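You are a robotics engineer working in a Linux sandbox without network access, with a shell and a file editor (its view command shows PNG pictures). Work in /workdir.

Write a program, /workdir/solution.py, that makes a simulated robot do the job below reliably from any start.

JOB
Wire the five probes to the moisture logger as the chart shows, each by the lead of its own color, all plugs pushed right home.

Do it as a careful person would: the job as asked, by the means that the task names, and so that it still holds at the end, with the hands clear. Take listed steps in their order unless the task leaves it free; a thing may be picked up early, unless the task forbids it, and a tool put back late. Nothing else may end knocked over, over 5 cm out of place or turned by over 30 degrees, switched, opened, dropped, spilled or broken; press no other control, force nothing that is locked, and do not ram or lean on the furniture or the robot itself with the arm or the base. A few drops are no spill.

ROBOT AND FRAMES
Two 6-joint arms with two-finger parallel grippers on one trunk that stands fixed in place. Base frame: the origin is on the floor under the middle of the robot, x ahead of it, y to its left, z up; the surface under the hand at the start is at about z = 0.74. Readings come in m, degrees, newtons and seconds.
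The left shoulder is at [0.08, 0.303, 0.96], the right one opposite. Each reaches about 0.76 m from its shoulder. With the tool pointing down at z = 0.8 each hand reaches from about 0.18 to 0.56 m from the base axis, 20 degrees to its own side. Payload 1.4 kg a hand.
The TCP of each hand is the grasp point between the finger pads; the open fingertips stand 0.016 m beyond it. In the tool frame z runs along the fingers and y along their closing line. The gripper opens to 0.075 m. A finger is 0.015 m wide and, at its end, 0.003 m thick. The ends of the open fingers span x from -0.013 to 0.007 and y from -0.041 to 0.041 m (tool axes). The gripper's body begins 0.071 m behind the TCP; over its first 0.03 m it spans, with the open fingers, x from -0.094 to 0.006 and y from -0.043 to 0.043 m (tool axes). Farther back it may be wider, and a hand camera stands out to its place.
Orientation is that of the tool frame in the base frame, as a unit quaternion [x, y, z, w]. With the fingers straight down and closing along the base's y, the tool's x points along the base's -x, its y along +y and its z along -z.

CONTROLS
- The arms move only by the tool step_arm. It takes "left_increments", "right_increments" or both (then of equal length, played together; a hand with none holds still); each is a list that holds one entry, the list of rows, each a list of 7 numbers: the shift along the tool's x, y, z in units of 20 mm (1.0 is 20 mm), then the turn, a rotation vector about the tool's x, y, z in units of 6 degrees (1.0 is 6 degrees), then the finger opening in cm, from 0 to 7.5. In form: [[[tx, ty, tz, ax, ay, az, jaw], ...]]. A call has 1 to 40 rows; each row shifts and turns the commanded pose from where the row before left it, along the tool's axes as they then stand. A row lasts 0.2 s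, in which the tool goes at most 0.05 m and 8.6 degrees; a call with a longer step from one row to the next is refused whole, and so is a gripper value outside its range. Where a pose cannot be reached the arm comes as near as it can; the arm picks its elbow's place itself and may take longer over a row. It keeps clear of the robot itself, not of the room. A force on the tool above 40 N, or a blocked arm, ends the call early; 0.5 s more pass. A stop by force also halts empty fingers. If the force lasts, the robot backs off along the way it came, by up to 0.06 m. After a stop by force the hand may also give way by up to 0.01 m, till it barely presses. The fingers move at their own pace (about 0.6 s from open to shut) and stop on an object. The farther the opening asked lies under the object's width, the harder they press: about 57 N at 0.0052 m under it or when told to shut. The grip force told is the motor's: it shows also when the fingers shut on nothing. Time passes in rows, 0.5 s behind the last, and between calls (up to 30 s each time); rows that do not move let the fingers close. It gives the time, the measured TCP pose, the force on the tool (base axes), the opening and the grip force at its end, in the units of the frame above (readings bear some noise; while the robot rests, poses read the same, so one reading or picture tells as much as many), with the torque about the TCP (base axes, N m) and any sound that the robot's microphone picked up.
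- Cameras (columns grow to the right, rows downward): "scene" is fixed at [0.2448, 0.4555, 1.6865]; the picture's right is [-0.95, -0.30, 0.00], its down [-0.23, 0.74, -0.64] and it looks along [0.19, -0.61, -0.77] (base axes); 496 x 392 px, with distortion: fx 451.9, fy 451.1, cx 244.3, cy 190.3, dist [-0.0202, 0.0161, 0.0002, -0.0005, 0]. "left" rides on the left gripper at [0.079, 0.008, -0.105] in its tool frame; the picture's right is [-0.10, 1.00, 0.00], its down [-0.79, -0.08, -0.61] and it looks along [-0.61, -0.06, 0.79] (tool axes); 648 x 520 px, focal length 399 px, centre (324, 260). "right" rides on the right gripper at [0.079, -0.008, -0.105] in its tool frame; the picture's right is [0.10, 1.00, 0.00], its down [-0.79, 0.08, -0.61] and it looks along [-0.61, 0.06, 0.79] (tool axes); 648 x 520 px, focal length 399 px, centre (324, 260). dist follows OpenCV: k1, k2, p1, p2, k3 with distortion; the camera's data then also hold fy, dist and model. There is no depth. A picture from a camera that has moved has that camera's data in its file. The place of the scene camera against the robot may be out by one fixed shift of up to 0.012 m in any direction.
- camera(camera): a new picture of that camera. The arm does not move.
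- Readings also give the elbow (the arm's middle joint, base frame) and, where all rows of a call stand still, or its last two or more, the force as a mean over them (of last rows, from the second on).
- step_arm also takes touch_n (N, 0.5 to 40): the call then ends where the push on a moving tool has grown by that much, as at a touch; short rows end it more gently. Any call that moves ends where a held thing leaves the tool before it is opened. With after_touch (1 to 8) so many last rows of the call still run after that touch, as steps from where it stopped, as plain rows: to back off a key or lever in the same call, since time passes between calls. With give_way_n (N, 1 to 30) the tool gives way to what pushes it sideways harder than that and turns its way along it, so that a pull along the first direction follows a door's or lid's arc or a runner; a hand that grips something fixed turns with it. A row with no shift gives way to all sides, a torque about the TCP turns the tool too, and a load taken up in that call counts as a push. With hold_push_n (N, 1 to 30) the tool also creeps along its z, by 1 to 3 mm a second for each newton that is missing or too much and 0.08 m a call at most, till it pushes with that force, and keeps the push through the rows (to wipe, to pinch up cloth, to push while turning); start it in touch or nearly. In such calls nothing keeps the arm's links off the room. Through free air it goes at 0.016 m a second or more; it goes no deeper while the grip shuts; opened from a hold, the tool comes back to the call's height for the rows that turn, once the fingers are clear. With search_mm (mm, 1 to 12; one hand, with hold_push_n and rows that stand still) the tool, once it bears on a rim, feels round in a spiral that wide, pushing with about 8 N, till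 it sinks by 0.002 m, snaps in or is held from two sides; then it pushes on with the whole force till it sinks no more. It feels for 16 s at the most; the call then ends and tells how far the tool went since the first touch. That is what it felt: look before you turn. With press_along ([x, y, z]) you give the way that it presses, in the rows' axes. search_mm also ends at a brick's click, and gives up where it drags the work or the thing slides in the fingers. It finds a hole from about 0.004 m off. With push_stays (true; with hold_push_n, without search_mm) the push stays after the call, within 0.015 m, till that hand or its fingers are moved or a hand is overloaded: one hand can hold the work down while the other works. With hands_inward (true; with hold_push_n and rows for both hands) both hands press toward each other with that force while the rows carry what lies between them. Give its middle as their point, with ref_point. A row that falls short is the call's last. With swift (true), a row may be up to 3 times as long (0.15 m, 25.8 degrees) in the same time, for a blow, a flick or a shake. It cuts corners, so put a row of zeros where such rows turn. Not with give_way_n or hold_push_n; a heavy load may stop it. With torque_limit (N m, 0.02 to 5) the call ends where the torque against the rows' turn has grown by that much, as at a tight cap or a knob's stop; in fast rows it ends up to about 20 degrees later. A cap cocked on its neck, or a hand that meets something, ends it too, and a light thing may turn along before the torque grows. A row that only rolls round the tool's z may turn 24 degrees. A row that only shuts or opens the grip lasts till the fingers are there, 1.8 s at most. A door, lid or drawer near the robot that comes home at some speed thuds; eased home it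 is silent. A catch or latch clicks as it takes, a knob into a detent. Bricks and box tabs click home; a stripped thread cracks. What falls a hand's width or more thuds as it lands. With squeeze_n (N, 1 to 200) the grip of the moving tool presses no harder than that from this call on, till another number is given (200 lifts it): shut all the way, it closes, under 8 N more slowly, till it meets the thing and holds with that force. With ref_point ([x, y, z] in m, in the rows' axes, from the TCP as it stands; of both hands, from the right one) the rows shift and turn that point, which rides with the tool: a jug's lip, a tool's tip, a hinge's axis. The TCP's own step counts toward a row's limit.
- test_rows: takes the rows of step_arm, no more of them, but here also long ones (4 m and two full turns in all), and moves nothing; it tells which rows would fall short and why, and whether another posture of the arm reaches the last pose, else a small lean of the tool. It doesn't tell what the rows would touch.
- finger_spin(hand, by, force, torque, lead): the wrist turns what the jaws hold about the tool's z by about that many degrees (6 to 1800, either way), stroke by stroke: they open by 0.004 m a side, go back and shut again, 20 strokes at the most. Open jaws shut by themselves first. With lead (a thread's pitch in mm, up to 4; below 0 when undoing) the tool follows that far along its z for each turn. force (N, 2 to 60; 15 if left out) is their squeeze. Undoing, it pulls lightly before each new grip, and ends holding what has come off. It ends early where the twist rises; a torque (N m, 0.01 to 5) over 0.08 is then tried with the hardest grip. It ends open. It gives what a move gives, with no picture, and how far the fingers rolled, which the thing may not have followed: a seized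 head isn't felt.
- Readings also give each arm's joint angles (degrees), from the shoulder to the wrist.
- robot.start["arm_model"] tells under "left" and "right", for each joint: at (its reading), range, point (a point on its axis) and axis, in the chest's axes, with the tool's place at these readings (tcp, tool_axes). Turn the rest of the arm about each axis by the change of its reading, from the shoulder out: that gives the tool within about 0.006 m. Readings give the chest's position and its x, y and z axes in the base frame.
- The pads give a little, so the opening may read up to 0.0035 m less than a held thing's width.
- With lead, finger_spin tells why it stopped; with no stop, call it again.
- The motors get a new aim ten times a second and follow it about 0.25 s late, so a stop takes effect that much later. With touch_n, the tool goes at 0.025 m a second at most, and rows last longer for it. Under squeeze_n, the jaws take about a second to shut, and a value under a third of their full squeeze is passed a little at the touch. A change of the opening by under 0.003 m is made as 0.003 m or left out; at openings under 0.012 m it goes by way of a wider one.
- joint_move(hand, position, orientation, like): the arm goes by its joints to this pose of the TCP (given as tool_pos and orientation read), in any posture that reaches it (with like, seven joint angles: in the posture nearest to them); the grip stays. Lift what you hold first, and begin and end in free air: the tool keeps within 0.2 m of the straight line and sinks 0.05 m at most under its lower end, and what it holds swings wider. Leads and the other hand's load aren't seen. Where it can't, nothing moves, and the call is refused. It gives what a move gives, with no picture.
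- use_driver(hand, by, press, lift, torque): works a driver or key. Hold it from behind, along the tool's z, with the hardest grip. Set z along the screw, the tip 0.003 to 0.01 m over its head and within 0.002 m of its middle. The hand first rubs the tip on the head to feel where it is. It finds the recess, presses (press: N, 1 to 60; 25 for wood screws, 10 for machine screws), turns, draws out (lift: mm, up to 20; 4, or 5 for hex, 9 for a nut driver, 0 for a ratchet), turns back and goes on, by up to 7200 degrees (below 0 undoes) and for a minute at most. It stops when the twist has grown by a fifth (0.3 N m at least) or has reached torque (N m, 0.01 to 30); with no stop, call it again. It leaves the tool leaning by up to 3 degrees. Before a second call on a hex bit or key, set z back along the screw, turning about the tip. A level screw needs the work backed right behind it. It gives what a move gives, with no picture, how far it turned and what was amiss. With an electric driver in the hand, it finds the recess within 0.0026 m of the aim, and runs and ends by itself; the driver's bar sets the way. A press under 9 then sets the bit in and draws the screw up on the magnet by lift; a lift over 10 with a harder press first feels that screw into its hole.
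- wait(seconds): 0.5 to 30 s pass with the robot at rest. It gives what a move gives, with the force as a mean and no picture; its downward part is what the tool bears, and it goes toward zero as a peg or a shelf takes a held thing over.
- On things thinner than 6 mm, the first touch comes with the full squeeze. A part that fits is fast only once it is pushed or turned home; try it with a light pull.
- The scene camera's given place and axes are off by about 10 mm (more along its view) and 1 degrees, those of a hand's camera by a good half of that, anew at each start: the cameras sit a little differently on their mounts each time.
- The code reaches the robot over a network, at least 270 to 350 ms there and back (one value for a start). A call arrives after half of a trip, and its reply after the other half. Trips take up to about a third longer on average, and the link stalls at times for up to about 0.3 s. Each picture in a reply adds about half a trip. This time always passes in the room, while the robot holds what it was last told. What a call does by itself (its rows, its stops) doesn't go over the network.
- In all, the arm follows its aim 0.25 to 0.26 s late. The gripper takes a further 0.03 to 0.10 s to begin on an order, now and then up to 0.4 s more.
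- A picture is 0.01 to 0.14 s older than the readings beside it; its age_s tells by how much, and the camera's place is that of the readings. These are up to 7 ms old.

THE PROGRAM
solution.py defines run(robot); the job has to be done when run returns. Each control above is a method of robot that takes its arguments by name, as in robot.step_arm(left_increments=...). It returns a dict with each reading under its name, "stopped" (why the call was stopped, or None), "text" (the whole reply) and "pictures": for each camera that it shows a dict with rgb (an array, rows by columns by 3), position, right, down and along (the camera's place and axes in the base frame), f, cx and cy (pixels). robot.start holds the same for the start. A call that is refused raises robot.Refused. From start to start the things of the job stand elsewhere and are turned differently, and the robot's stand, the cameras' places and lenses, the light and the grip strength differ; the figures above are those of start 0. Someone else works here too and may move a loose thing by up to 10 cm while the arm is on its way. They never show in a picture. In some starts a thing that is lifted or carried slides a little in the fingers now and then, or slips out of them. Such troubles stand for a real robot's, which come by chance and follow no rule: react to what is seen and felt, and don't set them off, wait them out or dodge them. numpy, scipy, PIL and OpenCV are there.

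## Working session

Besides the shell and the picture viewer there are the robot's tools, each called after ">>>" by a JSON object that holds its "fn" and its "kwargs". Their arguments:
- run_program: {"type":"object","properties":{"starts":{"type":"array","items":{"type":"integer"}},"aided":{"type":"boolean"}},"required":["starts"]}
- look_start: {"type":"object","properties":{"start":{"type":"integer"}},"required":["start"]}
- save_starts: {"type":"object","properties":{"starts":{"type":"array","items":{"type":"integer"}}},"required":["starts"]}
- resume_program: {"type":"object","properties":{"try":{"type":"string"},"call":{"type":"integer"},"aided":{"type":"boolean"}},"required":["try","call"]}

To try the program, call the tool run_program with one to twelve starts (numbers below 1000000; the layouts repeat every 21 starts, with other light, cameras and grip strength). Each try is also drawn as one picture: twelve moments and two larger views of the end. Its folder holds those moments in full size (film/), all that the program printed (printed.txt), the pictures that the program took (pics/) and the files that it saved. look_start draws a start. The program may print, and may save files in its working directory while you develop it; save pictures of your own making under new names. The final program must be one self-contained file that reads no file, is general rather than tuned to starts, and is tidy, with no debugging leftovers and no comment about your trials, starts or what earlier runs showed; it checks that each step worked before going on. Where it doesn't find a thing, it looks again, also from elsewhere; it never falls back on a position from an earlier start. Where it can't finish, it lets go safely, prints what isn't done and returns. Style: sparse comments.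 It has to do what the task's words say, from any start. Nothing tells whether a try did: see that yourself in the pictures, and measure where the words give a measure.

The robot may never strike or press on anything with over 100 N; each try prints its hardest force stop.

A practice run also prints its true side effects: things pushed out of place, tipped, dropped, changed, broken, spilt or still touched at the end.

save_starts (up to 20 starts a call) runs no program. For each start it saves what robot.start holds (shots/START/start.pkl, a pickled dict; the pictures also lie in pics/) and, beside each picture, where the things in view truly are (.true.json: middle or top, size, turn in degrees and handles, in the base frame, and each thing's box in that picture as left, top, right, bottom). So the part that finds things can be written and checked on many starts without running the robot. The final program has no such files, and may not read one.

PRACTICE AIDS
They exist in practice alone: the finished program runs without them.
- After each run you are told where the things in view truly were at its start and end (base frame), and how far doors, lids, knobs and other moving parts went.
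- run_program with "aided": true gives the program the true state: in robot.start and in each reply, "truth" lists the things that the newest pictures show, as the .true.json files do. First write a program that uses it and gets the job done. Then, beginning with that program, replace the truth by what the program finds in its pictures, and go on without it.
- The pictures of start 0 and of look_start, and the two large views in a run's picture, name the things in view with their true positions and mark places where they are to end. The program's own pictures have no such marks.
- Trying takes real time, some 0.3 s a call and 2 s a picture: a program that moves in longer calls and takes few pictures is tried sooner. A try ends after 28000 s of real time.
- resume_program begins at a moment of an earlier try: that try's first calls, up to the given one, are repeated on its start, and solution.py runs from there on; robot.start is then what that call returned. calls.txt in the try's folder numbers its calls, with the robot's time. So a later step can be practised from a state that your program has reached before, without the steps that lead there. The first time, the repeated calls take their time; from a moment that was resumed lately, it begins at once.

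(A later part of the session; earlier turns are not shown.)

```bash
cd /workdir && cat src/job.py; cat src/e21.py; cat dg.py lg.py sv.py dev.py ed.py
```

```text
class Unfinished(Exception):
    pass


class Job:
    def __init__(self, robot):
        self.robot = robot
        self.arms = [Arm(robot, side) for side in ("left", "right")]
        self.bench = Bench()
        self.busy = None

    def park(self, arm):
        outward = heading(60 * arm.sign)
        p = arm.base + 0.3 * outward + 1.05 * UP
        arm.travel(p, arm.upright(p, -outward, 25))

    def use(self, arm):
        if self.busy not in (None, arm):
            self.park(self.busy)
            arm.settle()
        self.busy = arm
        return arm

    def nearest(self, point):
        return min(self.arms, key=lambda arm: norm(arm.base - flat(point)) - 0.06 * (arm is self.busy))

    def glance(self, target, distance=0.3, roll=0, arm=None):
        """A picture from above the target, or None if no arm gets there."""
        arm = arm or self.nearest(target)
        inward = unit(arm.base - flat(target))
        for lean, extra in sorted(itertools.product(range(0, 55, 6), range(-100, 101, 20)),
                                  key=lambda c: c[0] + abs(c[1]) / 2):
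            R = arm.upright(target, turn(UP * np.radians(roll + extra)) @ inward, lean)
            eye, axes = arm.eye(np.zeros(3), R)
            sight = axes @ unit([0, -0.3, 1])
            p = target - sight * max(distance, (0.9 + eye[2] - target[2]) / max(-sight[2], 0.3)) - eye
            if arm.margin(p, R) > 4:
                if arm.held is None:
                    arm.jaw = 7.5
                self.use(arm).travel(p, R)
                return arm.look()
        return None

    def survey(self):
        """Find the logger, the probes, the table's rim and the leads, and calibrate both arms on the way."""
        bench, sights, tips = self.bench, [], []

        def note(view):
            if view is not None:
                sights.append((view, find_rings(view), find_sockets(view), []))

        self.use(self.arms[1])
        for arm in self.arms:
            for bearing, radius, lean in ((50, 0.3, 3), (30, 0.42, 10), (0, 0.42, 10), (0, 0.23, 0),
                                          (-40, 0.29, 3), (-32, 0.42, 10)):
                outward = heading(bearing * arm.sign)
                p = arm.base + radius * outward + UP
                self.use(arm).travel(p, arm.upright(p, -outward, lean))
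                note(arm.look())
        for attempt in range(6):
            points = max((view.on_plane(rings, PORT_Z) for view, rings, *_ in sights[::-1]),
                         key=lambda points: len(points) + 10 * (row_of_ports(points) is not None))
            if row_of_ports(points) is not None:
                bench.set_ports(points[row_of_ports(points)])
                break
            if len(points):
                note(self.glance(np.median(points, axis=0), 0.36, (0, 40, -40)[attempt % 3]))
        else:
            raise Unfinished("the logger was not found")
        ports = bench.ports()
        main = self.nearest(ports[2])
        for arm in sorted(self.arms, key=lambda arm: arm is main):
            if arm is main:
                shots = [(ports[0], 0.24, 70), (ports[1], 0.22, 10), (ports[2] + [0.06, 0, 0], 0.32, 0),
                         (ports[3], 0.22, -20), (ports[4], 0.24, -75)]
            else:
                end = ports[0 if arm.sign > 0 else 4]
                shots = [(end + [0.05, 0, 0], 0.3, 50), (end, 0.28, 0), (end + [0.1, 0.1 * arm.sign, 0], 0.28, -60)]
            for shot in shots:
                note(self.glance(*shot, arm))
            own = [view for view, *_ in sights if view.arm is arm]
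            pixels = find_fingertips(own)
            if pixels is not None:
                tips.append((own[0], pixels))
        bench.guess_sockets(sights)
        for loose in (True, False):
            bench.calibrate(self.arms, tips, sights, loose)
        views = [view for view, *_ in sights]
        bench.map_table(views)
        for colour in COLOURS:
            bench.plugs[colour] = merge_plugs(views, colour, bench)
            for view, _, _, plugs in sights:
                plugs += [(colour, view.project(centre)) for centre, *_ in find_plugs(view, colour, bench)]
        bench.calibrate(self.arms, tips, sights, False)
        bench.map_table(views)
        lid = bench.lid()
        bench.lid_pattern = pattern(max(views, key=lambda view: view.shows(lid).mean() - norm(view.origin - ports[2]) / 2), lid)
        for colour in COLOURS:
            bench.plugs[colour] = merge_plugs(views, colour, bench)
        for view in views:
            bench.note(view)
        self.study_chart(main)

    def study_chart(self, arm):
        for aside, lean in itertools.product((0, 0.15, -0.15, 0.3, -0.3), (38, 46)):
            outward = unit(flat(self.bench.ports()[2]) + [0.4, aside, 0] - arm.base)
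            p = arm.base + 0.36 * outward + 1.05 * UP
            arm.jaw = 0
            self.use(arm).travel(p, arm.upright(p, -outward, lean))
            self.bench.wiring = read_chart(arm.look())
            if self.bench.wiring:
                return
        raise Unfinished("the chart could not be read")

    def inspect(self, target):
        view = self.glance(target)
        if view is not None:
            self.bench.note(view)
        return view

    def locate(self, colour, count):
        """Look for so many loose plugs of a lead: where they and their cord were last, then all over the table."""
        bench, views, plugs = self.bench, [], []
        known = [centre for centre, _ in bench.plugs[colour]] + list(trace_cord(bench, colour)[0][::8, :3])
        middle = at_height(bench.ports()[2], TABLE)
        places = [middle + [x, y, 0] for x in (0, 0.27) for y in np.arange(-0.5, 0.51, 0.25)]
        places.sort(key=lambda place: norm(place - (known[0] if known else middle)))
        for k, target in enumerate(known + places):
            if k >= len(known) and len(plugs) >= count:
                break
            if k >= len(known) or not any(bench.shown(view, target + circle(0.02, 8)).mean() > 0.7 for view in views):
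                views += filter(None, [self.inspect(target)])
                plugs = merge_plugs(views, colour, bench)[:count]
        bench.plugs[colour] = plugs
        log('located', colour, *[str(c * 1000) + str(a[:2] * 100) for c, a in plugs], len(views), 'views', true_all(views[0], colour, self))

    def seats(self, colour, end, trail):
        """For each arm: the cost of plugging into that hole, and the best angle between the plug and the fingers."""
        hole = self.bench.hole(colour, end)
        return {arm: min((plan_seat(arm, self.bench, hole, held_at(angle), trail)[0] + (angle - 22) / 3, angle)
                         for angle in (22, 28, 34, 40)) for arm in self.arms}

    def plan_plugging(self, colour, end, plugs):
        """The best way to pick up one of these plugs and to stand it up for its hole."""
        bench, best = self.bench, (np.inf, None, None)
        hole = bench.hole(colour, end)
        if bench.anchor(colour) is None and len(plugs) < 2:
            return best
        for k, (centre, axis) in enumerate(plugs):
            tug = functools.partial(bench.tug, colour, plugs[:k] + plugs[k + 1:])
            trail = unit(flat(plugs[k - 1][0] - hole)) if end == "port" else heading(0)
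            for arm, (seat, goal) in self.seats(colour, end, trail).items():
                grasp = plan_grasp(arm, bench, one_rod(centre, axis), PLUG_RADIUS, PIN_FIRST_ANGLES)
                cost = seat + grasp.cost + tug(hole) * (end == "port")
                if cost < best[0]:
                    pivot = plan_pivot(arm, bench, angle_of(gripped(grasp)), goal, centre, tug)[0]
                    log('    option', arm.side, centre * 1000, 'seat', round(seat, 1), goal, 'grasp', round(grasp.cost, 1), 'tug', round(tug(hole), 1), 'pivot', round(pivot, 1))
                    if cost + pivot < best[0]:
                        best = cost + pivot, grasp, (goal, tug, trail)
        return best

    def approach(self, grasp, colour):
        """Come down over a plug or a cord, looking at it twice. Gives the grasp as it then stands, or None."""
        arm = self.use(grasp.arm)
        for gap, go in ((HOVER, arm.travel), (0.024, arm.move)):
            centre, axis = grasp.centre, grasp.axis
            p, R = grasp_pose(centre, axis, grasp.radius, grasp.tilt)
            arm.jaw = 100 * grasp.opening
            go(p - gap * R[:, 2], R)
            view = arm.look()
            if grasp.radius == PLUG_RADIUS:
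                seen = [plug[:2] for plug in find_plugs(view, colour, self.bench) if plug[1] @ axis > 0.7]
            else:
                seen = [(rod[:3], rod[3:6] * np.sign(rod[3:6] @ axis)) for rod in find_cord(view, colour, self.bench)]
            seen = sorted((rod for rod in seen if norm(rod[0] - centre) < 0.02), key=lambda rod: norm(rod[0] - centre))
            log('  seen', view.n, *[((r[0] - centre) * 1000, r[1][:2] * 100) for r in seen[:1]])
            if seen:
                grasp = grasp._replace(centre=seen[0][0], axis=unit(sum(rod[1] for rod in seen[:3])))
            elif gap == HOVER and view.shows(centre + np.outer([-0.022, 0, 0.022], axis)).all():
                return None
            if arm.margin(*grasp_pose(grasp.centre, grasp.axis, grasp.radius, grasp.tilt)) < -1:
                grasp = plan_grasp(arm, self.bench, one_rod(grasp.centre, grasp.axis), grasp.radius, grasp.angles)
                log('! replan', round(grasp.cost, 1))
                if grasp.arm is None:
                    return None
        return grasp

    def grasp(self, planned, colour):
        """Shut the fingers on a plug or a cord and lift it. Gives the grasp as it was made, or None."""
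        log('grasp', planned.arm.side, planned.radius, planned.centre * 1000, 'cost', round(planned.cost, 1), Rot.from_matrix(planned.tilt).as_euler('ZXY', degrees=True), planned.opening)
        self.bench.tried.append(planned.centre)
        arm, grasp = planned.arm, self.approach(planned, colour)
        if grasp is None:
            return None
        p, R = grasp_pose(grasp.centre, grasp.axis, grasp.radius, grasp.tilt)
        p = p - 0.002 * grasp.axis * (grasp.radius == PLUG_RADIUS)
        arm.move(p - 0.014 * R[:, 2], R, rest=1)
        if norm(np.cross(arm.pose()[0] - p, R[:, 2])) > 0.002:
            arm.inch(arm.joints(p - 0.012 * R[:, 2], R) - arm.q - arm.slack, 2)
        arm.move(p - 0.004 * UP, R, 0.006)
        log('  off', R.T @ (arm.pose()[0] - p) * 1000)
        if arm.pose()[0][2] < p[2] - 0.002 or abs(R[2, 1]) > 0.2:
            arm.move(p - 0.01 * UP, R, 0.006, 1)
        arm.grip(0, squeeze_n=20)
        arm.grip(0, 2)
        if arm.holds(grasp.radius):
            arm.move(p - HOVER * R[:, 2], R, 0.015)
        log('  holds', arm.holds(grasp.radius), arm.opening)
        if arm.holds(grasp.radius):
            return grasp
        self.let_go(arm)
        return None

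    def let_go(self, arm):
        arm.held = arm.tether = None
        arm.grip(2.4)
        p, R = arm.pose()
        arm.move(p + 0.05 * UP, R, 0.012, 0)

    def pick_up(self, planned, colour):
        """Take a plug off the table. Gives its tip and axis in the tool's axes, or None."""
        grasp = self.grasp(planned, colour)
        if grasp is None:
            return None
        self.bench.plugs[colour] = [plug for plug in self.bench.plugs[colour] if norm(plug[0] - planned.centre) > 0.005]
        grasp.arm.tether = self.bench.tether(colour)
        return gripped(grasp)

    def plan_put_down(self, arm, colour, end, plug, others):
        seats = {picker: cost for picker, (cost, _) in self.seats(colour, end, heading(0)).items()}
        return plan_place(arm, self.bench, colour, plug, others, seats)

    def put_down(self, arm, colour, end, plug):
        """Lay the plug that the arm may still hold beside the logger."""
        cost, pose, laid = self.plan_put_down(arm, colour, end, plug, self.bench.plugs[colour])
        log('put down', round(cost, 1), laid and (laid[0] * 1000, laid[1][:2] * 100))
        if pose and arm.holds(PLUG_RADIUS):
            p, R = pose
            if arm.travel(p - 0.03 * laid[1] + 0.06 * UP, R) and arm.move(p + 0.02 * UP, R, rest=0):
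                arm.move(p, R, 0.008)
            self.bench.plugs[colour].insert(0, laid)
        self.let_go(arm)

    def plan_carry(self, colour, end):
        """The cheapest grasp for moving a lead, and for a grasp of its cord the poses that lay it out."""
        bench, options = self.bench, [(np.inf, None, None)]
        plugs, loose = bench.plugs[colour], bench.anchor(colour) is None
        cord, way = trace_cord(bench, colour)
        some = np.unique(np.rint(cord[:, :3] / 0.015), axis=0, return_index=True)[1]
        costs = 60 * abs(way - (0.22 if loose else 0.13)) + 300 * np.maximum(0.02 - cord[:, 6], 0)
        for arm in self.arms:
            for k, (centre, axis) in enumerate(plugs):
                others = plugs[:k] + plugs[k + 1:]
                grasp = plan_grasp(arm, bench, one_rod(centre, axis), PLUG_RADIUS, PLUG_ANGLES)
                cost, pose, laid = self.plan_put_down(arm, colour, end, gripped(grasp), others) if grasp.arm else options[0]
                if pose:
                    after = min(self.plan_plugging(colour, end, [laid] + others)[0], 25)
                    idle = 100 * max(0.1 - norm(laid[0] - centre) - 0.1 * norm(laid[1] - axis), 0)
                    options.append((grasp.cost + cost + after + idle, grasp, None))
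                    log('  by plug', arm.side, centre * 1000, 'to', laid[0] * 1000, *np.round([grasp.cost, cost, after, idle], 1))
            grasp = plan_grasp(arm, bench, (cord[some, :3], cord[some, 3:6], costs[some]), CORD_RADIUS, CORD_ANGLES)
            if grasp.arm:
                short = min(way[some][grasp.which] + 0.005, LEAD_LENGTH / 2)
                near = lengths(cord[:, :3] - grasp.centre) < 0.025
                side = -np.sign(grasp.tilt[0, 0] * (cord[near, :3] - grasp.centre) @ grasp.axis @ (way[near] - way[near].mean()))
                cost, poses = plan_lay(arm, bench, colour, short, LEAD_LENGTH - short if loose else short, side * loose)
                options.append((grasp.cost + cost + 45, grasp, poses))
                log('  by cord', arm.side, round(grasp.cost, 1), round(cost, 1), round(short, 2), side)
        return min(options, key=lambda option: option[0])

    def carry(self, colour, end):
        """Bring a loose plug of a lead, or the whole of it, to where it is easy to pick up."""
        cost, grasp, poses = self.plan_carry(colour, end)
        if cost == np.inf:
            return
        if poses is None:
            plug = self.pick_up(grasp, colour)
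            if plug is not None:
                self.put_down(grasp.arm, colour, end, plug)
        elif self.grasp(grasp, colour):
            self.lay_out(grasp.arm, poses)
            self.bench.plugs[colour] = [(at_height(poses[1][0], TABLE), heading(0))]
            self.bench.cords[colour] = self.bench.cords[colour][:0]
< truncated lines 286-348 >
...    for attempt in range(4):
            hole = bench.hole(colour, end)
            cost, R = plan_seat(arm, bench, hole, arm.held, turn(UP * (0, 0, 1.2, -1.2)[attempt]) @ trail)
            if cost == np.inf or not arm.travel(hole + 0.022 * UP - R @ arm.held[0], R):
                return None
            view = arm.look()
            bench.note(view)
            seen = find_hole(view, hole, 0.012) if norm(bench.hole(colour, end) - hole) < 0.008 else None
            log('  hole', view.n, None if seen is None else (seen - hole) * 1000, 'seat', round(cost, 1), true_held(view, colour))
            if seen is not None:
                grid = level_grid(seen, 0, (0.018, 0.018), 0.0003)
                return seen, pattern(view, grid, lengths(grid - seen) < 0.002 + (PORT_RADIUS if end == "port" else SOCKET_RADIUS))
            arm.move(hole + 0.12 * UP - R @ arm.held[0], R)
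            bench.note(arm.look())
        return None

    def insert(self, arm, colour, end, trail):
        """Set the pin down, see how far off the hole it is and set it down again, till it sinks in; then push it home."""
        sighted = self.sight_hole(arm, colour, end, trail)
        if sighted is None:
            return False
        hole, patch = sighted
        R = arm.pose()[1]
        away = unit(flat(hole - arm.eye(*arm.pose())[0]))
        aside = np.cross(UP, away)

        def offset():
            view = arm.look()
            score, shift = match(pattern(view, level_grid(hole, 0, (0.028, 0.028), 0.0003)), patch)
            miss = view.on_plane(view.project(arm.tip()), hole[2]) - hole - 0.0003 * np.r_[shift, 0]
            log('  offset', view.n, np.array([miss @ away, miss @ aside]) * 1000, 'score', round(float(score), 2), 'shift', shift * 0.3, 'tip', (arm.tip() - hole) * 1000, true_held(view, colour))
            return miss

        arc, target = arm.jacobian()[:, 1], hole + 0.003 * away + 0.002 * aside
        arm.move(target + 0.01 * arc / arc[2] - R @ arm.held[0], R, 0.008)
        arm.snapped, level, near = False, None, 0
        for _ in range(12):
            if not arm.holds(PLUG_RADIUS):
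                return False
            arm.steer(target)
            arm.touch_down(level or hole[2], bool(level))
            miss, z = offset(), arm.tip()[2]
            level = z if level is None or abs(z - level - 0.001) < 0.003 or z > level else level
            if abs(miss @ aside) < 0.0025 and miss @ away < 0.0025:
                if 0.0006 < norm(miss) < 0.0025:
                    arm.press(-4 * UP - 2 * unit(miss))
                arm.press(-12 * UP, 3)
                log('  pressed', round((arm.tip()[2] - level) * 1000, 1))
                if arm.snapped or (arm.tip()[2] < level - 0.0035 and offset() @ away < -0.003):
                    return self.push_home(arm, hole, away)
                arm.press(-UP, 2)
                miss = offset()
                near += norm(miss) < 0.0012
            target = arm.tip() - miss + 0.0004 * min(near, 4) * turn(UP * 2.4 * near) @ away
            arm.rise(level + 0.005 - arm.tip()[2] + 0.01 * (miss @ away < -0.006))
        return False

    def push_home(self, arm, hole, away):
        """Push ever harder, rocking the plug if it sticks, until it snaps in."""
        p, R = arm.pose()
        pivot, aside = hole - 0.004 * UP, np.cross(UP, away)
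        rocks = [(0, 0)] * 4 + [(3, 0), (-3, 0), (0, 3), (0, -3), (6, 0), (-6, 0), (0, 0), (0, 0), (0, 0)]
        for force, (a, b) in zip((16, 19, 22, 25) + (24,) * 6 + (28, 32, 36), rocks):
            if arm.snapped or not arm.holds(PLUG_RADIUS):
                break
            tilt = turn(np.radians(a) * aside + np.radians(b) * away)
            arm.press(-force * UP, 2, arm.joints(pivot + tilt @ (p - pivot), tilt @ R) if a or b else None)
            if not a and not b:
                p, R = arm.pose()
            log('  push', force, a, b, arm.snapped)
        arm.press(0 * UP, 2)
        log('  pushed', arm.snapped)
        return arm.snapped

    def plug_in(self, colour, end, grasp, goal, tug, trail):
        arm, bench, plug = grasp.arm, self.bench, self.pick_up(grasp, colour)
        if plug is None:
            return
        if self.stand_up(arm, colour, angle_of(plug), goal, tug) and self.insert(arm, colour, end, trail):
            bench.seated.add((colour, end))
            bench.tried.clear()
            log('SEATED', colour, end)
            self.let_go(arm)
            return
        log('FAILED', colour, end)
        p, R = arm.pose()
        arm.move(p + 0.03 * UP, R, 0.006, 0)
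        self.put_down(arm, colour, end, arm.held or plug)

    def wire(self, colour):
        bench, moves = self.bench, 0
        for _ in range(10):
            ends = [end for end in ENDS if (colour, end) not in bench.seated]
            if not ends:
                return
            checkpoint(self)
            self.locate(colour, len(ends))
            cost, grasp, plan = self.plan_plugging(colour, ends[0], bench.plugs[colour])
            log('plan', colour, ends[0], round(cost, 1))
            if cost < 14 + 5 * moves:
                self.plug_in(colour, ends[0], grasp, *plan)
                moves = 0
            else:
                self.carry(colour, ends[0])
                moves += 1
        raise Unfinished(f"the {colour} lead is not plugged in")


def run(robot):
    job = Job(Spy(robot)) if not RESUME else restore(robot)
    try:
        if not job.bench.wiring:
            job.survey()
        for colour in ("yellow", "blue", "green", "red", "white"):
            try:
                job.wire(colour)
            except Unfinished as reason:
                print("Not finished:", reason)
        job.park(job.busy)
    except Unfinished as reason:
        print("Not finished:", reason)
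    finally:
        dump(job)


def run(robot):
    job = Job(Spy(robot)); bench = job.bench
    rng = np.random.default_rng(int(abs(robot.start['right_tool_pos'][1]) * 1e4))
    try:
        job.survey()
        for _ in range(4):
            if bench.seated: break
            checkpoint(job)
            job.locate('yellow', 2)
            cost, grasp, plan = job.plan_plugging('yellow', 'port', bench.plugs['yellow'])
            log('plan', 'yellow', 'port', round(cost, 1))
            if cost < 19: job.plug_in('yellow', 'port', grasp, *plan)
            else: job.carry('yellow', 'port')
        for colour in ('yellow', 'white', 'red', 'green', 'blue', 'white', 'yellow', 'red'):
            checkpoint(job)
            job.locate(colour, 1 if bench.anchor(colour) is not None else 2)
            G = sorted((plan_grasp(a, bench, one_rod(*pl), PLUG_RADIUS, PLUG_ANGLES) for a in job.arms for pl in bench.plugs[colour]), key=lambda g: g.cost)
            if not G or G[0].arm is None: continue
            plug = job.pick_up(G[0], colour)
            if plug is None: continue
            arm = G[0].arm
            for _ in range(50):
                t = bench.ports()[2] + [rng.uniform(-0.01, 0.17), rng.uniform(-0.17, 0.3), 0.095]
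                if norm(flat(t) - arm.base) < 0.52 and bench.clearance(at_height(t, 0.76)) < 0.02: break
            else:
                job.put_down(arm, colour, 'port', plug); continue
            arm.travel(*hanging_pose(arm, t, unit(arm.base - flat(t))))
            job.let_go(arm)
            ns = []
            for roll in (0, 90, 45, -90):
                v = job.glance(at_height(t, 0.77), 0.27, roll)
                if v is not None: ns.append(v.n)
            log('! chaos', colour, *ns)
            pickle.dump(bench.__dict__, open(f'bench{ns[0]}.pkl', 'wb'))
            bench.plugs[colour].insert(0, (at_height(t, TABLE), heading(0)))
    except Unfinished as reason:
        print("Not finished:", reason)
    finally:
        dump(job)
import sys,re,glob
def nums(s): return [float(x) for x in re.findall(r'-?\d+\.?\d*(?:e-?\d+)?',s)]
for run in sys.argv[1:]:
  for d in sorted(glob.glob(f'runs/{run}*')) if not run[-1].isdigit() or '_' not in run else [f'runs/{run}']:
    print('==',d); line=''; off=0; pushes=[]
    for l in open(d+'/log.txt'):
        l=l.rstrip(); t=l.strip()
        if l.startswith('#'):
            if 'stopped' in l: line+=f' STOP@{l.split()[0][1:]}'
            elif 'reach' in l: line+=f' REACH@{l.split()[0][1:]}'
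            continue
        if t.startswith('CHECKPOINT'):
            if line: print(line)
            line=t.split()[1]; off=0
        elif t.startswith('located'):
            a=t.split('TRUE')[0]; P=re.findall(r'\[([^\]]*)\]\[([^\]]*)\]',a)
            import math
            line+=' '+t.split()[1][0]+' '+''.join('(%d,%d>%d)'%(*nums(p)[:2],math.degrees(math.atan2(*nums(q)[::-1]))) for p,q in P)+'v'+re.search(r'(\d+) views',t).group(1)
        elif t.startswith('plan'): line+=' '+t.split()[2]+':'+t.split()[3]
        elif t.startswith('grasp'): w=t.split(); line+=' G'+w[1][0].upper()+('c' if w[2]=='0.002' else '')+'%s'%str([int(x) for x in nums(t.split('cost')[1])[1:4]]).replace(' ','')
        elif t.startswith('off '): line+='%s'%str([int(round(x)) for x in nums(t)]).replace(' ','')
        elif t.startswith('holds False'): line+=' MISS'
        elif t.startswith('put down'): n=nums(t); line+=' put'+(str([int(x) for x in n[1:3]]).replace(' ','') if len(n)>2 else ' NONE')
        elif t.startswith('wall'): line+=' W'
        elif t.startswith('held'): line+=' %d'%nums(t)[1]+('?' if 0<float(re.search(r'score (\S+)',t).group(1))<6.5 else '')
        elif t.startswith('not held'): line+=' notheld'
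        elif t.startswith('hole'): line+=' H'+('-' if 'None' in t else ''); line+=('t'+re.search(r'tilt (\d+)',t).group(1) if 'tilt' in t else '')
        elif t.startswith('offset'): line+='.'
        elif t.startswith('push '): line+='p'
        elif t.split()[0] in('SEATED','FAILED'): line+=' '+t.split()[0]
        elif t.startswith('SOCKET'): line+=' sock'
        elif t.startswith('LOGGER'): line+=' logger'
        elif t.startswith('!'): line+=' '+t
    print(line)
import sys,re
run,a,b=sys.argv[1],int(sys.argv[2]),int(sys.argv[3]); on=False
for l in open(f'runs/{run}/log.txt'):
    m=re.match(r'#(\d+)',l)
    if m: on=a<=int(m.group(1))<=b
    if on and not l.startswith('  lid') and not l.startswith('    option') and not (' pic ' in l and len(sys.argv)<5):
        l=re.sub(r' t \d+\.\d','',l); l=re.sub(r'\[ +','[',re.sub(r' +',' ',l)).replace('. ',' ').replace('.]',']')
        print(l.rstrip()[:150])
from dev import *
# sv.py run:n,n run:n ... [crop|scale]
ims=[];labels=[];crop='crop' in sys.argv
for a in sys.argv[1:]:
    if ':' not in a: continue
    run,ns=a.split(':'); job,V=load(run,{int(x) for x in ns.split(',')})
    for v in V:
        ims.append(cv2.resize(bgr(v)[110:330,214:434],None,fx=1.5,fy=1.5,interpolation=cv2.INTER_CUBIC) if crop else bgr(v)); labels.append(f'{run[9:]}:{v.n}')
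mont(ims,'v/a.png',5 if crop else 3,1 if crop else 0.75,labels)
import pickle,glob,time,sys,json,os
from mont import mont
OFFLINE=True
for _f in ('core','dbg','view','arm','see','bench','plan','job'): exec(compile(open(f'/workdir/src/{_f}.py').read(),f'/workdir/src/{_f}.py','exec'))
def bgr(v): return v.rgb[...,::-1].copy()
def dots(im,uv,c=(0,255,255),r=1):
    for p in np.reshape(uv,(-1,2)):
        if np.all(np.abs(p)<3000): cv2.circle(im,(int(round(p[0]*8)),int(round(p[1]*8))),int(r*8),c,-1,cv2.LINE_AA,3)
class Fake:
    Refused=Exception
def load(run,only=None):
    run=run if run.startswith('runs') else 'runs/'+run
    S=pickle.load(open(run+'/state.pkl','rb')); r=Fake(); r.start=S['start']; job=Job(r)
    for a in job.arms:
        a.errors=np.r_[S['errors'][a.side],0,0,0][:15]; p,R=a.told; pic=r.start['pictures'][a.side]
        a.mount=S['mounts'][a.side] if 'mounts' in S else (R.T@(pic['position']-p),R.T@camera_axes(pic))
    job.bench.__dict__.update(S['bench']); views=[]
    files=sorted(glob.glob(run+'/pics/*.png'),key=lambda f:int(os.path.basename(f).split('_')[0])); files=[f for f in files if '/000_' not in f and 'scene' not in f]
    files=files[-len(S['views']):]
    for d,f in zip(S['views'],files):
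        if only is not None and d['n'] not in only: continue
        a=job.arms[d['side']=='right']; a.opening=d['opening']; a.q=d['q']; a.held=d.get('held')
        v=View(dict(d['picture'],rgb=cv2.imread(f)[...,::-1]),a); v.n=d['n']; v.truth=d['truth']; v.file=f; views.append(v)
    return job,views
def load_rec(s):
    f=f'v/rec{s}.pkl'
    r=Fake(); r.start=pickle.load(open(f'shots/{s}/start.pkl','rb')); job=Job(r); views=[]
    for k,e in enumerate(pickle.load(open(f'runs/012_start{s}/rec.pkl','rb'))):
        a=job.arms[e['side']=='right']; a.opening=e['opening']; v=View(e['pic'],a); v.n=k; v.truth=e['truth']; views.append(v)
    b=job.bench
    if not os.path.exists(f):
        sights=[(v,find_rings(v),find_sockets(v)) for v in views]
        for v,rings,_ in sights:
            P=v.on_plane(rings,PORT_Z); row=row_of_ports(P)
            if row is not None: b.set_ports(P[row])
        tips=[]
        for a in job.arms:
            own=[v for v in views[:12] if v.arm is a]; tips.append((own[0],find_fingertips(own)))
        b.guess_sockets(sights)
        for l in(True,False): b.calibrate(job.arms,tips,sights,l)
        pickle.dump((b.logger,b.sockets,[a.errors for a in job.arms]),open(f,'wb'))
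    b.logger,b.sockets,E=pickle.load(open(f,'rb'))
    for a,e in zip(job.arms,E): a.errors=e
    for v in views: v.place()
    return job,views
def mosaic(job,V,z=0.743,cell=0.0015):
    y0=job.bench.logger[1]
    xs=np.arange(0.85,0.22,-cell); ys=np.arange(y0+0.62,y0-0.55,-cell)
    P=np.dstack(np.meshgrid(xs,ys,[z],indexing='ij')); best=np.zeros(P.shape[:2]); im=np.zeros(P.shape,np.uint8)
    for v in V:
        d=v.origin-P; w=d[...,2]/lengths(d)*v.shows(P); m=w>best; best[m]=w[m]; im[m]=sample(bgr(v),v.project(P))[m]
    return im,lambda p:np.stack([(ys[0]-p[...,1])/cell,(xs[0]-p[...,0])/cell],-1)
BGR=dict(blue=(255,120,0),green=(0,255,0),yellow=(0,255,255),white=(255,255,255),red=(0,0,255))
def draw_bench(job,im,px):
    b=job.bench
    xs=np.arange(0.22,0.85,0.002); ys=np.arange(-1,1,0.002); P=np.dstack(np.meshgrid(xs,ys,[TABLE+0.02],indexing='ij'))
    dots(im,px(P[abs(b.clearance(P))<0.0008]),(255,0,255),0.5); dots(im,px(P[abs(b.mapped(b.ground,P))<0.0015]),(255,255,0),0.5)
def truth_job(s):
    r=Fake(); r.start=pickle.load(open(f'shots/{s}/start.pkl','rb')); job=Job(r); b=job.bench
    T={}
    for c in ('left','right','scene'):
        for t in json.load(open(f'shots/{s}/pics/000_{c}.true.json'))['things']: T[(t['name'],tuple(t['centre']))]=t
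    T=list(T.values()); return job,T
def sub(f,a,b,n=1):
    s=open(f'/workdir/src/{f}.py').read(); assert s.count(a)>=1,(f,a); open(f'/workdir/src/{f}.py','w').write(s.replace(a,b) if n==0 else s.replace(a,b,n))
def between(f,a,b,new):
    s=open(f'/workdir/src/{f}.py').read(); i=s.index(a); j=s.index(b,i) if b else len(s); open(f'/workdir/src/{f}.py','w').write(s[:i]+new+s[j:])
```

```bash
cd /workdir && sed -n 283,352p src/job.py; python3 dg.py 020_ | cut -c1-220 | head -120
```

```text
            self.lay_out(grasp.arm, poses)
            self.bench.plugs[colour] = [(at_height(poses[1][0], TABLE), heading(0))]
            self.bench.cords[colour] = self.bench.cords[colour][:0]
            self.let_go(grasp.arm)

    def lay_out(self, arm, poses):
        """Lift the held cord till its plugs hang clear, and lay it out."""
        p, R = arm.pose()
        outward, side = unit(flat(p) - arm.base), turn(np.cross(-UP, R[:, 2])).T @ R[:, 0]
        lifts = [hanging_pose(arm, at_height(p, poses[0][0][2]) - back * outward, side) for back in np.arange(0, 0.3, 0.02)]
        lifted = max(lifts, key=lambda pose: min(arm.margin(*pose), 3))
        if (arm.follow(arm.line((p, R), lifted, 0.02))
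                and arm.play(arm.leading(np.linspace(arm.q, arm.joints(*poses[0]), 25)), 6)):
            arm.follow([pose for a, b in zip(poses, poses[1:]) for pose in arm.line(a, b, 0.015)])

    def sight_plug(self, arm, colour, *angles):
        """How the plug sits in the fingers, looked at from more than one place if need be; None if it is gone."""
        for _ in range(3):
            if not arm.holds(PLUG_RADIUS):
                break
            plug = find_held(arm.look(), colour, *angles)
            if plug is not None:
                return plug
            p, R = arm.pose()
            arm.move(p + 0.03 * UP + 0.03 * unit(arm.base - flat(p)), R)
        return None

    def stand_up(self, arm, colour, held, goal, tug):
        """Lever the loosely held plug against a wall until it points nearly along the fingers."""
        plug = self.sight_plug(arm, colour, held - 8, held + 8)
        for stroke in range(3):
            wall = plan_pivot(arm, self.bench, held, goal, arm.pose()[0], tug)[1]
            if plug is None or wall is None:
                return False
            point, inward = wall
            log('wall', point * 1000, inward[:2] * 100)
            path = functools.partial(pivot_path, point - 0.003 * stroke * UP, inward, held, goal)
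            (p, R), stage, angle = path(0, [0])[0], 0, held
            overlap = 0.013 + 0.005 * stroke - (norm(plug[0] - PINCH) + 0.002 - LEVER) / 2
            go = arm.move if stroke and norm(arm.pose()[0] - p) < 0.1 else arm.travel
            if not (go(p - 0.02 * inward + 0.05 * UP, R) and arm.move(p - 0.015 * inward, R, rest=0)):
                return False
            arm.grip(0, 2, squeeze_n=5)
            while angle > goal + 4 and stage < (1.3 if angle < 90 else 0.99) and arm.holds(PLUG_RADIUS):
                step = np.clip((angle - goal) / 80, 0.05, 0.2) if stage else 0.6
                if not arm.follow(path(overlap, np.linspace(stage, stage + step, int(step / 0.07) + 2))):
                    break
                stage += step
                log('  stage', round(stage, 2))
                plug = find_held(arm.look(), colour, -10, 54)
                angle = 90 if plug is None else angle_of(plug)
            p, R = arm.pose()
            arm.move(p - 0.02 * inward, R, 0.01, 0)
            arm.grip(0, 2, squeeze_n=200)
            arm.move(p - 0.04 * inward + 0.05 * UP, R)
            plug = self.sight_plug(arm, colour)
            if plug is None or angle_of(plug) < goal + 15:
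                break
            held = max(angle_of(plug), 60)
        arm.held = plug
        return plug is not None and 3 < angle_of(plug) < 50

    def sight_hole(self, arm, colour, end, trail):
        """Hold the plug upright over its hole. Gives the hole's place and the pattern round it, or None."""
        bench = self.bench
        for attempt in range(4):
            hole = bench.hole(colour, end)
            cost, R = plan_seat(arm, bench, hole, arm.held, turn(UP * (0, 0, 1.2, -1.2)[attempt]) @ trail)
            if cost == np.inf or not arm.travel(hole + 0.022 * UP - R @ arm.held[0], R):
                return None
== runs/020_start0
52 y (316,37>95)(364,40>96)v3 port:5.6 GR[-25,0,15][-1,0,-1] 69 W 54 53 54 54 54 58 W 48 25 35 Ht1...pppppp SEATED
124 y (368,42>103)v1 GL[0,0,0][0,-1,0] ! chaos yellow 142 144 146 148
147 w (497,143>107)(542,158>107)v3 GL[0,0,-12][-1,3,1] ! chaos white 168 170 172 174
173 r (659,-462>86)(705,-463>89)v1 GR[180,24,0][1,-1,-1] ! chaos red 195 197 199 201
200 g (602,-169>117)(644,-148>117)v1 GR[0,-16,0][1,1,0] ! chaos green 219 221 223 225
224 b (341,-450>97)(387,-442>95)v2 GR[0,0,0][3,-3,1] ! chaos blue 243 245 247 249
248 w (539,172>93)(412,-24>-174)v2 GL[180,0,0][-1,-1,2] ! chaos white 270 272 274 276
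275 logger y (439,68>90)v2 GR[180,16,0]
283 logger r (450,-268>-120)v13
== runs/020_start1
49 y (334,222>92)(381,226>90)v2 port:21.4 GL[0,0,0][1,-2,4] put[361,-27]
72 y (359,-26>-148)(403,229>110)v2 port:13.0 GR[0,0,0][0,0,2] 82? 82? 82? FAILED put[394,-6]
99 y (388,-13>-94)(390,201>110)v2 port:8.4 GR[0,0,8][0,-1,0] 74 W 50 42 29 19 15 Ht1..ppp SEATED
149 y (391,-9>-66)v1 GR[0,0,0]
156 w (453,246>86)(501,244>86)v1 GL[180,0,0][0,0,3] ! chaos white 177 179 181 183
182 r (592,-501>107)(550,-518>111)v2 GR[0,-8,-12][-1,0,1] ! chaos red 205 207 209 211
210 g (584,-147>112)(627,-127>112)v1 GR[0,-8,-12][2,1,1] ! chaos green 227 229 231 233
232 b (361,-383>81)(408,-389>81)v1 GR[0,0,0][0,-3,3] ! chaos blue 251 253 255 257
256 w (477,246>57)(331,134>111)v5 GL[0,0,0][3,-1,3] ! chaos white 284 286 288 290
289 y (389,-8>111)v1 GR[180,0,0][0,0,1] ! chaos yellow 308 310 312 314
313 r (555,-428>-28)(460,-141>-40)v3 GR[180,0,-12][0,-1,1] ! chaos red 334 336 338 340
== runs/020_start2
53 y (398,9>60)(354,36>59)v3 port:inf GR[180,0,0][-2,1,1] put[381,-78]
74 y (375,-70>-57)(408,17>5)v2 port:2.2 GR[0,0,15][-2,1,2] 68 W 54 54 54 46 15 14 Ht2...ppp SEATED
132 y (429,-4>70)v1 GL[0,-16,0][0,-1,-1] ! chaos yellow 152 154 156 158
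157 w (625,-6>68)(583,12>70)v5 GR[160,16,-41] ! replan 18.6[0,-3,1] ! chaos white 186 188 190 192
191 r (611,-473>85)(564,-471>85)v2 GR[180,16,0][0,-2,2] ! chaos red 211 213 215 217
216 g (591,-261>103)(637,-252>105)v2 GR[0,-8,0][1,1,3] ! chaos green 236 238 240 242
241 b (346,-536>120)(385,-509>119)v2 GR[0,0,0][-1,1,3] ! chaos blue 261 263 265 267
266 w v12
294 y (424,-9>74)v2 GL[0,-16,0][-2,1,-1] ! chaos yellow 316 318 320 322
321 r (438,-260>79)(549,-489>-1)v2 GR[180,0,-12][-2,-1,0] MISS
== runs/020_start3
49 y (426,217>95)(473,221>94)v2 port:29.3 GL[180,0,0][-1,1,4] put[357,-18]
74 y (414,238>66)(367,-23>-46)v2 port:16.0 GR[0,0,15][-1,0,0] 68 W 54 54 54 54 54 66 W 46 37 29 18 17 Ht1...pppppp SEATED
150 y (434,82>103)v1 GR[180,16,0][-1,-2,0] ! chaos yellow 171 173 175 177
176 w (619,105>124)(657,132>124)v2 GL[0,-8,-41]
184 r (697,-433>70)(652,-415>71)v2 GR[0,-24,0][-1,2,0] ! chaos red 207 209 211 213
212 g (587,-213>115)(629,-190>115)v1 GR[180,16,0][1,1,0] ! chaos green 230 232 234 236
235 b (347,-440>57)(387,-467>58)v1 GR[0,0,0][0,-5,3] ! chaos blue 254 256 258 260
259 w (619,105>123)(658,132>124)v2 GL[0,-8,-24][2,2,1] ! chaos white 283 285 287 289
288 y v11
314 r (728,-389>-40)v12 GR[180,-24,-41][0,2,0] ! chaos red 359 361 363 365
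== runs/020_start4
49 y (349,217>93)(398,221>90)v2 port:inf GR[180,8,-33][-2,-4,-1] put[351,-27]
74 y (345,-16>-38)(339,210>48)v2 port:12.1 GR[0,0,15][-1,3,1] 71 W 53 51 49 47 40 35 Ht1..p SEATED
126 y (370,96>78)v2 GL[0,0,0][0,1,2] ! chaos yellow 148 150 152 154
153 w (590,113>125)(628,141>125)v2 GL[0,0,-33][0,2,0] ! chaos white 178 180 182 184
183 r (581,-439>77)(627,-450>77)v1 GR[0,-8,-12][-2,6,-3] ! chaos red 200 202 204 206
205 g (586,-140>97)(633,-133>100)v2 GR[0,-8,0][0,2,1] ! chaos green 224 226 228 230
229 b (379,-437>77)(331,-428>80)v2 GR[0,0,0][2,-3,4] ! chaos blue 249 251 253 255
254 w (413,-86>165)(609,126>77)v2 GL[180,16,12][-1,-2,0] ! chaos white 279 281 283 285
284 y v11
310 r (437,-234>98)(661,-421>1)v2 GR[160,8,-33][0,0,-1] MISS
== runs/020_start5
51 y (369,121>99)(416,133>100)v2 port:9.4 GR[-12,0,0][0,0,0] 84 W 26? 53? 27? 85 W 48 36 19 16 Ht1..pp SEATED
110 y (430,15>108)v2 GL[0,0,0][2,-2,4] ! chaos yellow 136 138 140 142
141 w (700,98>63)(741,77>63)v1 GL[-160,24,-41][0,-3,0] MISS
156 r (631,-477>87)(677,-476>93)v1 GR[0,-24,0][-2,0,0] ! chaos red 177 179 181 183
182 g (682,-85>69)(643,-63>69)v3 GR[160,31,-41][1,-3,1] MISS
201 b (379,-483>109)(425,-467>108)v2 GR[0,0,0][0,-2,3] ! chaos blue 221 223 225 227
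226 w (698,97>62)(740,75>63)v1 GL[-160,24,-41][0,-1,0] MISS
243 logger y (411,83>101)v1 GR[180,8,-12][2,0,-1] ! chaos yellow 261 263 265 267
266 r (645,-264>100)(734,-441>-15)v2 GR[180,16,-12]
== runs/020_start6
51 y (385,172>53)(421,141>53)v1 port:22.9 GL[0,0,0][0,-2,4] put[398,-28]
73 y (345,-7>-127)(441,147>99)v2 port:6.2 GR[0,0,8][-2,-1,2] 76 W 54 54 54? 72 W 47 39 18 15 Ht1...pp SEATED
139 y (406,51>113)v1 GL[0,0,0][1,-1,4] ! chaos yellow 158 160 162 164
163 w (583,232>52)(545,262>50)v2 GL[180,8,0][-2,2,1] ! chaos white 182 184 186 188
187 r (626,-490>90)(673,-487>97)v2 GR[180,16,0][1,-1,0] ! chaos red 211 213 215 217
216 g (623,-116>108)(668,-101>108)v1 GR[0,-31,0][1,2,2] MISS
231 b (379,-395>71)(425,-411>71)v2 GR[0,0,0][0,-3,3] ! chaos blue 250 252 254 256
255 w (572,226>33)v12 GL[180,0,-12][-2,-2,-1] ! chaos white 305 307 309 311
310 y (379,87>114)v4 GL[0,0,0][2,1,4] ! chaos yellow 334 336 338 340
339 r v12
== runs/020_start7
49 y (343,95>76)(298,106>73)v2 port:16.7 GL[0,0,15][0,-1,-2] 68 W 54 53 54 54 54 73 W 54 54 54 54 53 72 W 53 54 52 46 REACH@117 72 FAILED put[372,-18]
128 sock y (361,181>170)(369,-15>-128)v2 port:10.7 GR[0,-12,-15][0,2,0] 105 W 33 31? 30? 28? 28? 27? 117? FAILED put[344,49]
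172 y (349,51>-65)(412,-62>-49)v1 port:2.7 GR[0,0,8][-1,-1,1] 76 W 53? 54? 54? 76 W 47 37 19 17 Ht2..p SEATED
231 y (436,-36>17)v1 GL[-160,0,-41]
236 w (462,201>60)(503,176>60)v1 GL[180,0,0][1,-1,2] ! chaos white 254 256 258 260
259 r (674,-388>67)(632,-364>-114)v2 GR[180,-16,0]
268 g (640,-205>94)(687,-201>92)v1 GR[0,-16,0][-1,0,0] ! chaos green 286 288 290 292
291 b (335,-453>71)(381,-468>70)v1 GR[0,0,0][1,-4,4] ! chaos blue 309 311 313 315
314 w (360,78>73)(483,188>15)v2 GL[0,0,0][-1,-1,0] ! chaos white 336 338 340 342
341 logger y (436,-40>18)v1 GL[-160,0,-41]
345 logger r (589,-236>-77)v12 GR[180,-8,0][-1,2,1] ! chaos red 390 392 394 396
== runs/020_start8
49 y (355,160>77)(402,153>81)v2 port:19.0 GR[180,0,-24][1,-2,0] put[400,-11]
74 y (396,-5>-60)(402,161>49)v2 port:6.3 GR[0,0,15][-2,-1,0] 67 W 54 52 49 48 42 36 Ht1...pp SEATED
132 y (437,105>78)v1 GL[0,-8,0][-1,0,1] ! chaos yellow 152 154 156 158
157 w (610,143>121)(651,168>120)v2 GL[0,0,-41]
165 r (666,-432>100)(620,-444>102)v2 GR[0,-8,-24][0,2,2] ! chaos red 187 189 191 193
192 g (611,-208>117)(654,-190>111)v2 GR[0,-24,0][-1,-3,0] ! chaos green 212 214 216 218
217 b (401,-398>110)(354,-417>109)v3 GR[0,0,0][0,-1,3] ! chaos blue 240 242 244 246
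245 w (649,168>120)(609,143>120)v2 GL[0,0,-41]
253 y (327,-72>178)v1 GL[0,0,-33] REACH@261
261 r (629,-276>74)(706,-408>-6)v2 GR[180,8,-24][3,-1,1] ! chaos red 283 285 287 289
== runs/020_start9
53 y (319,31>100)(365,37>100)v1 port:4.3 GR[-12,0,15][-2,-1,1] 68 W 50 40 24 23 Ht1...pp SEATED
103 y (338,-32>121)v1 GL[0,0,0][2,0,2] ! chaos yellow 121 123 125 127
126 w (713,36>76)(759,25>77)v2 GL[-40,-31,-41][-3,2,1] MISS
148 r (555,-462>82)(602,-467>82)v1 GR[0,-16,0][-2,0,1] ! chaos red 168 170 172 174
173 g (586,-226>91)(634,-224>94)v2 GR[0,-8,-12][2,-4,4] ! chaos green 194 196 198 200
199 b (312,-456>67)(356,-474>67)v1 GR[0,0,0][1,-2,2] ! chaos blue 216 218 220 222
221 w (708,38>75)(753,27>77)v2 GL[-40,-31,-41][-2,2,0] MISS
241 y (428,-226>51)v6
254 r (454,-474>-171)v11 GR[-20,24,-41][3,1,-3] STOP@289 STOP@293 ! chaos red 298 300 302 304
```

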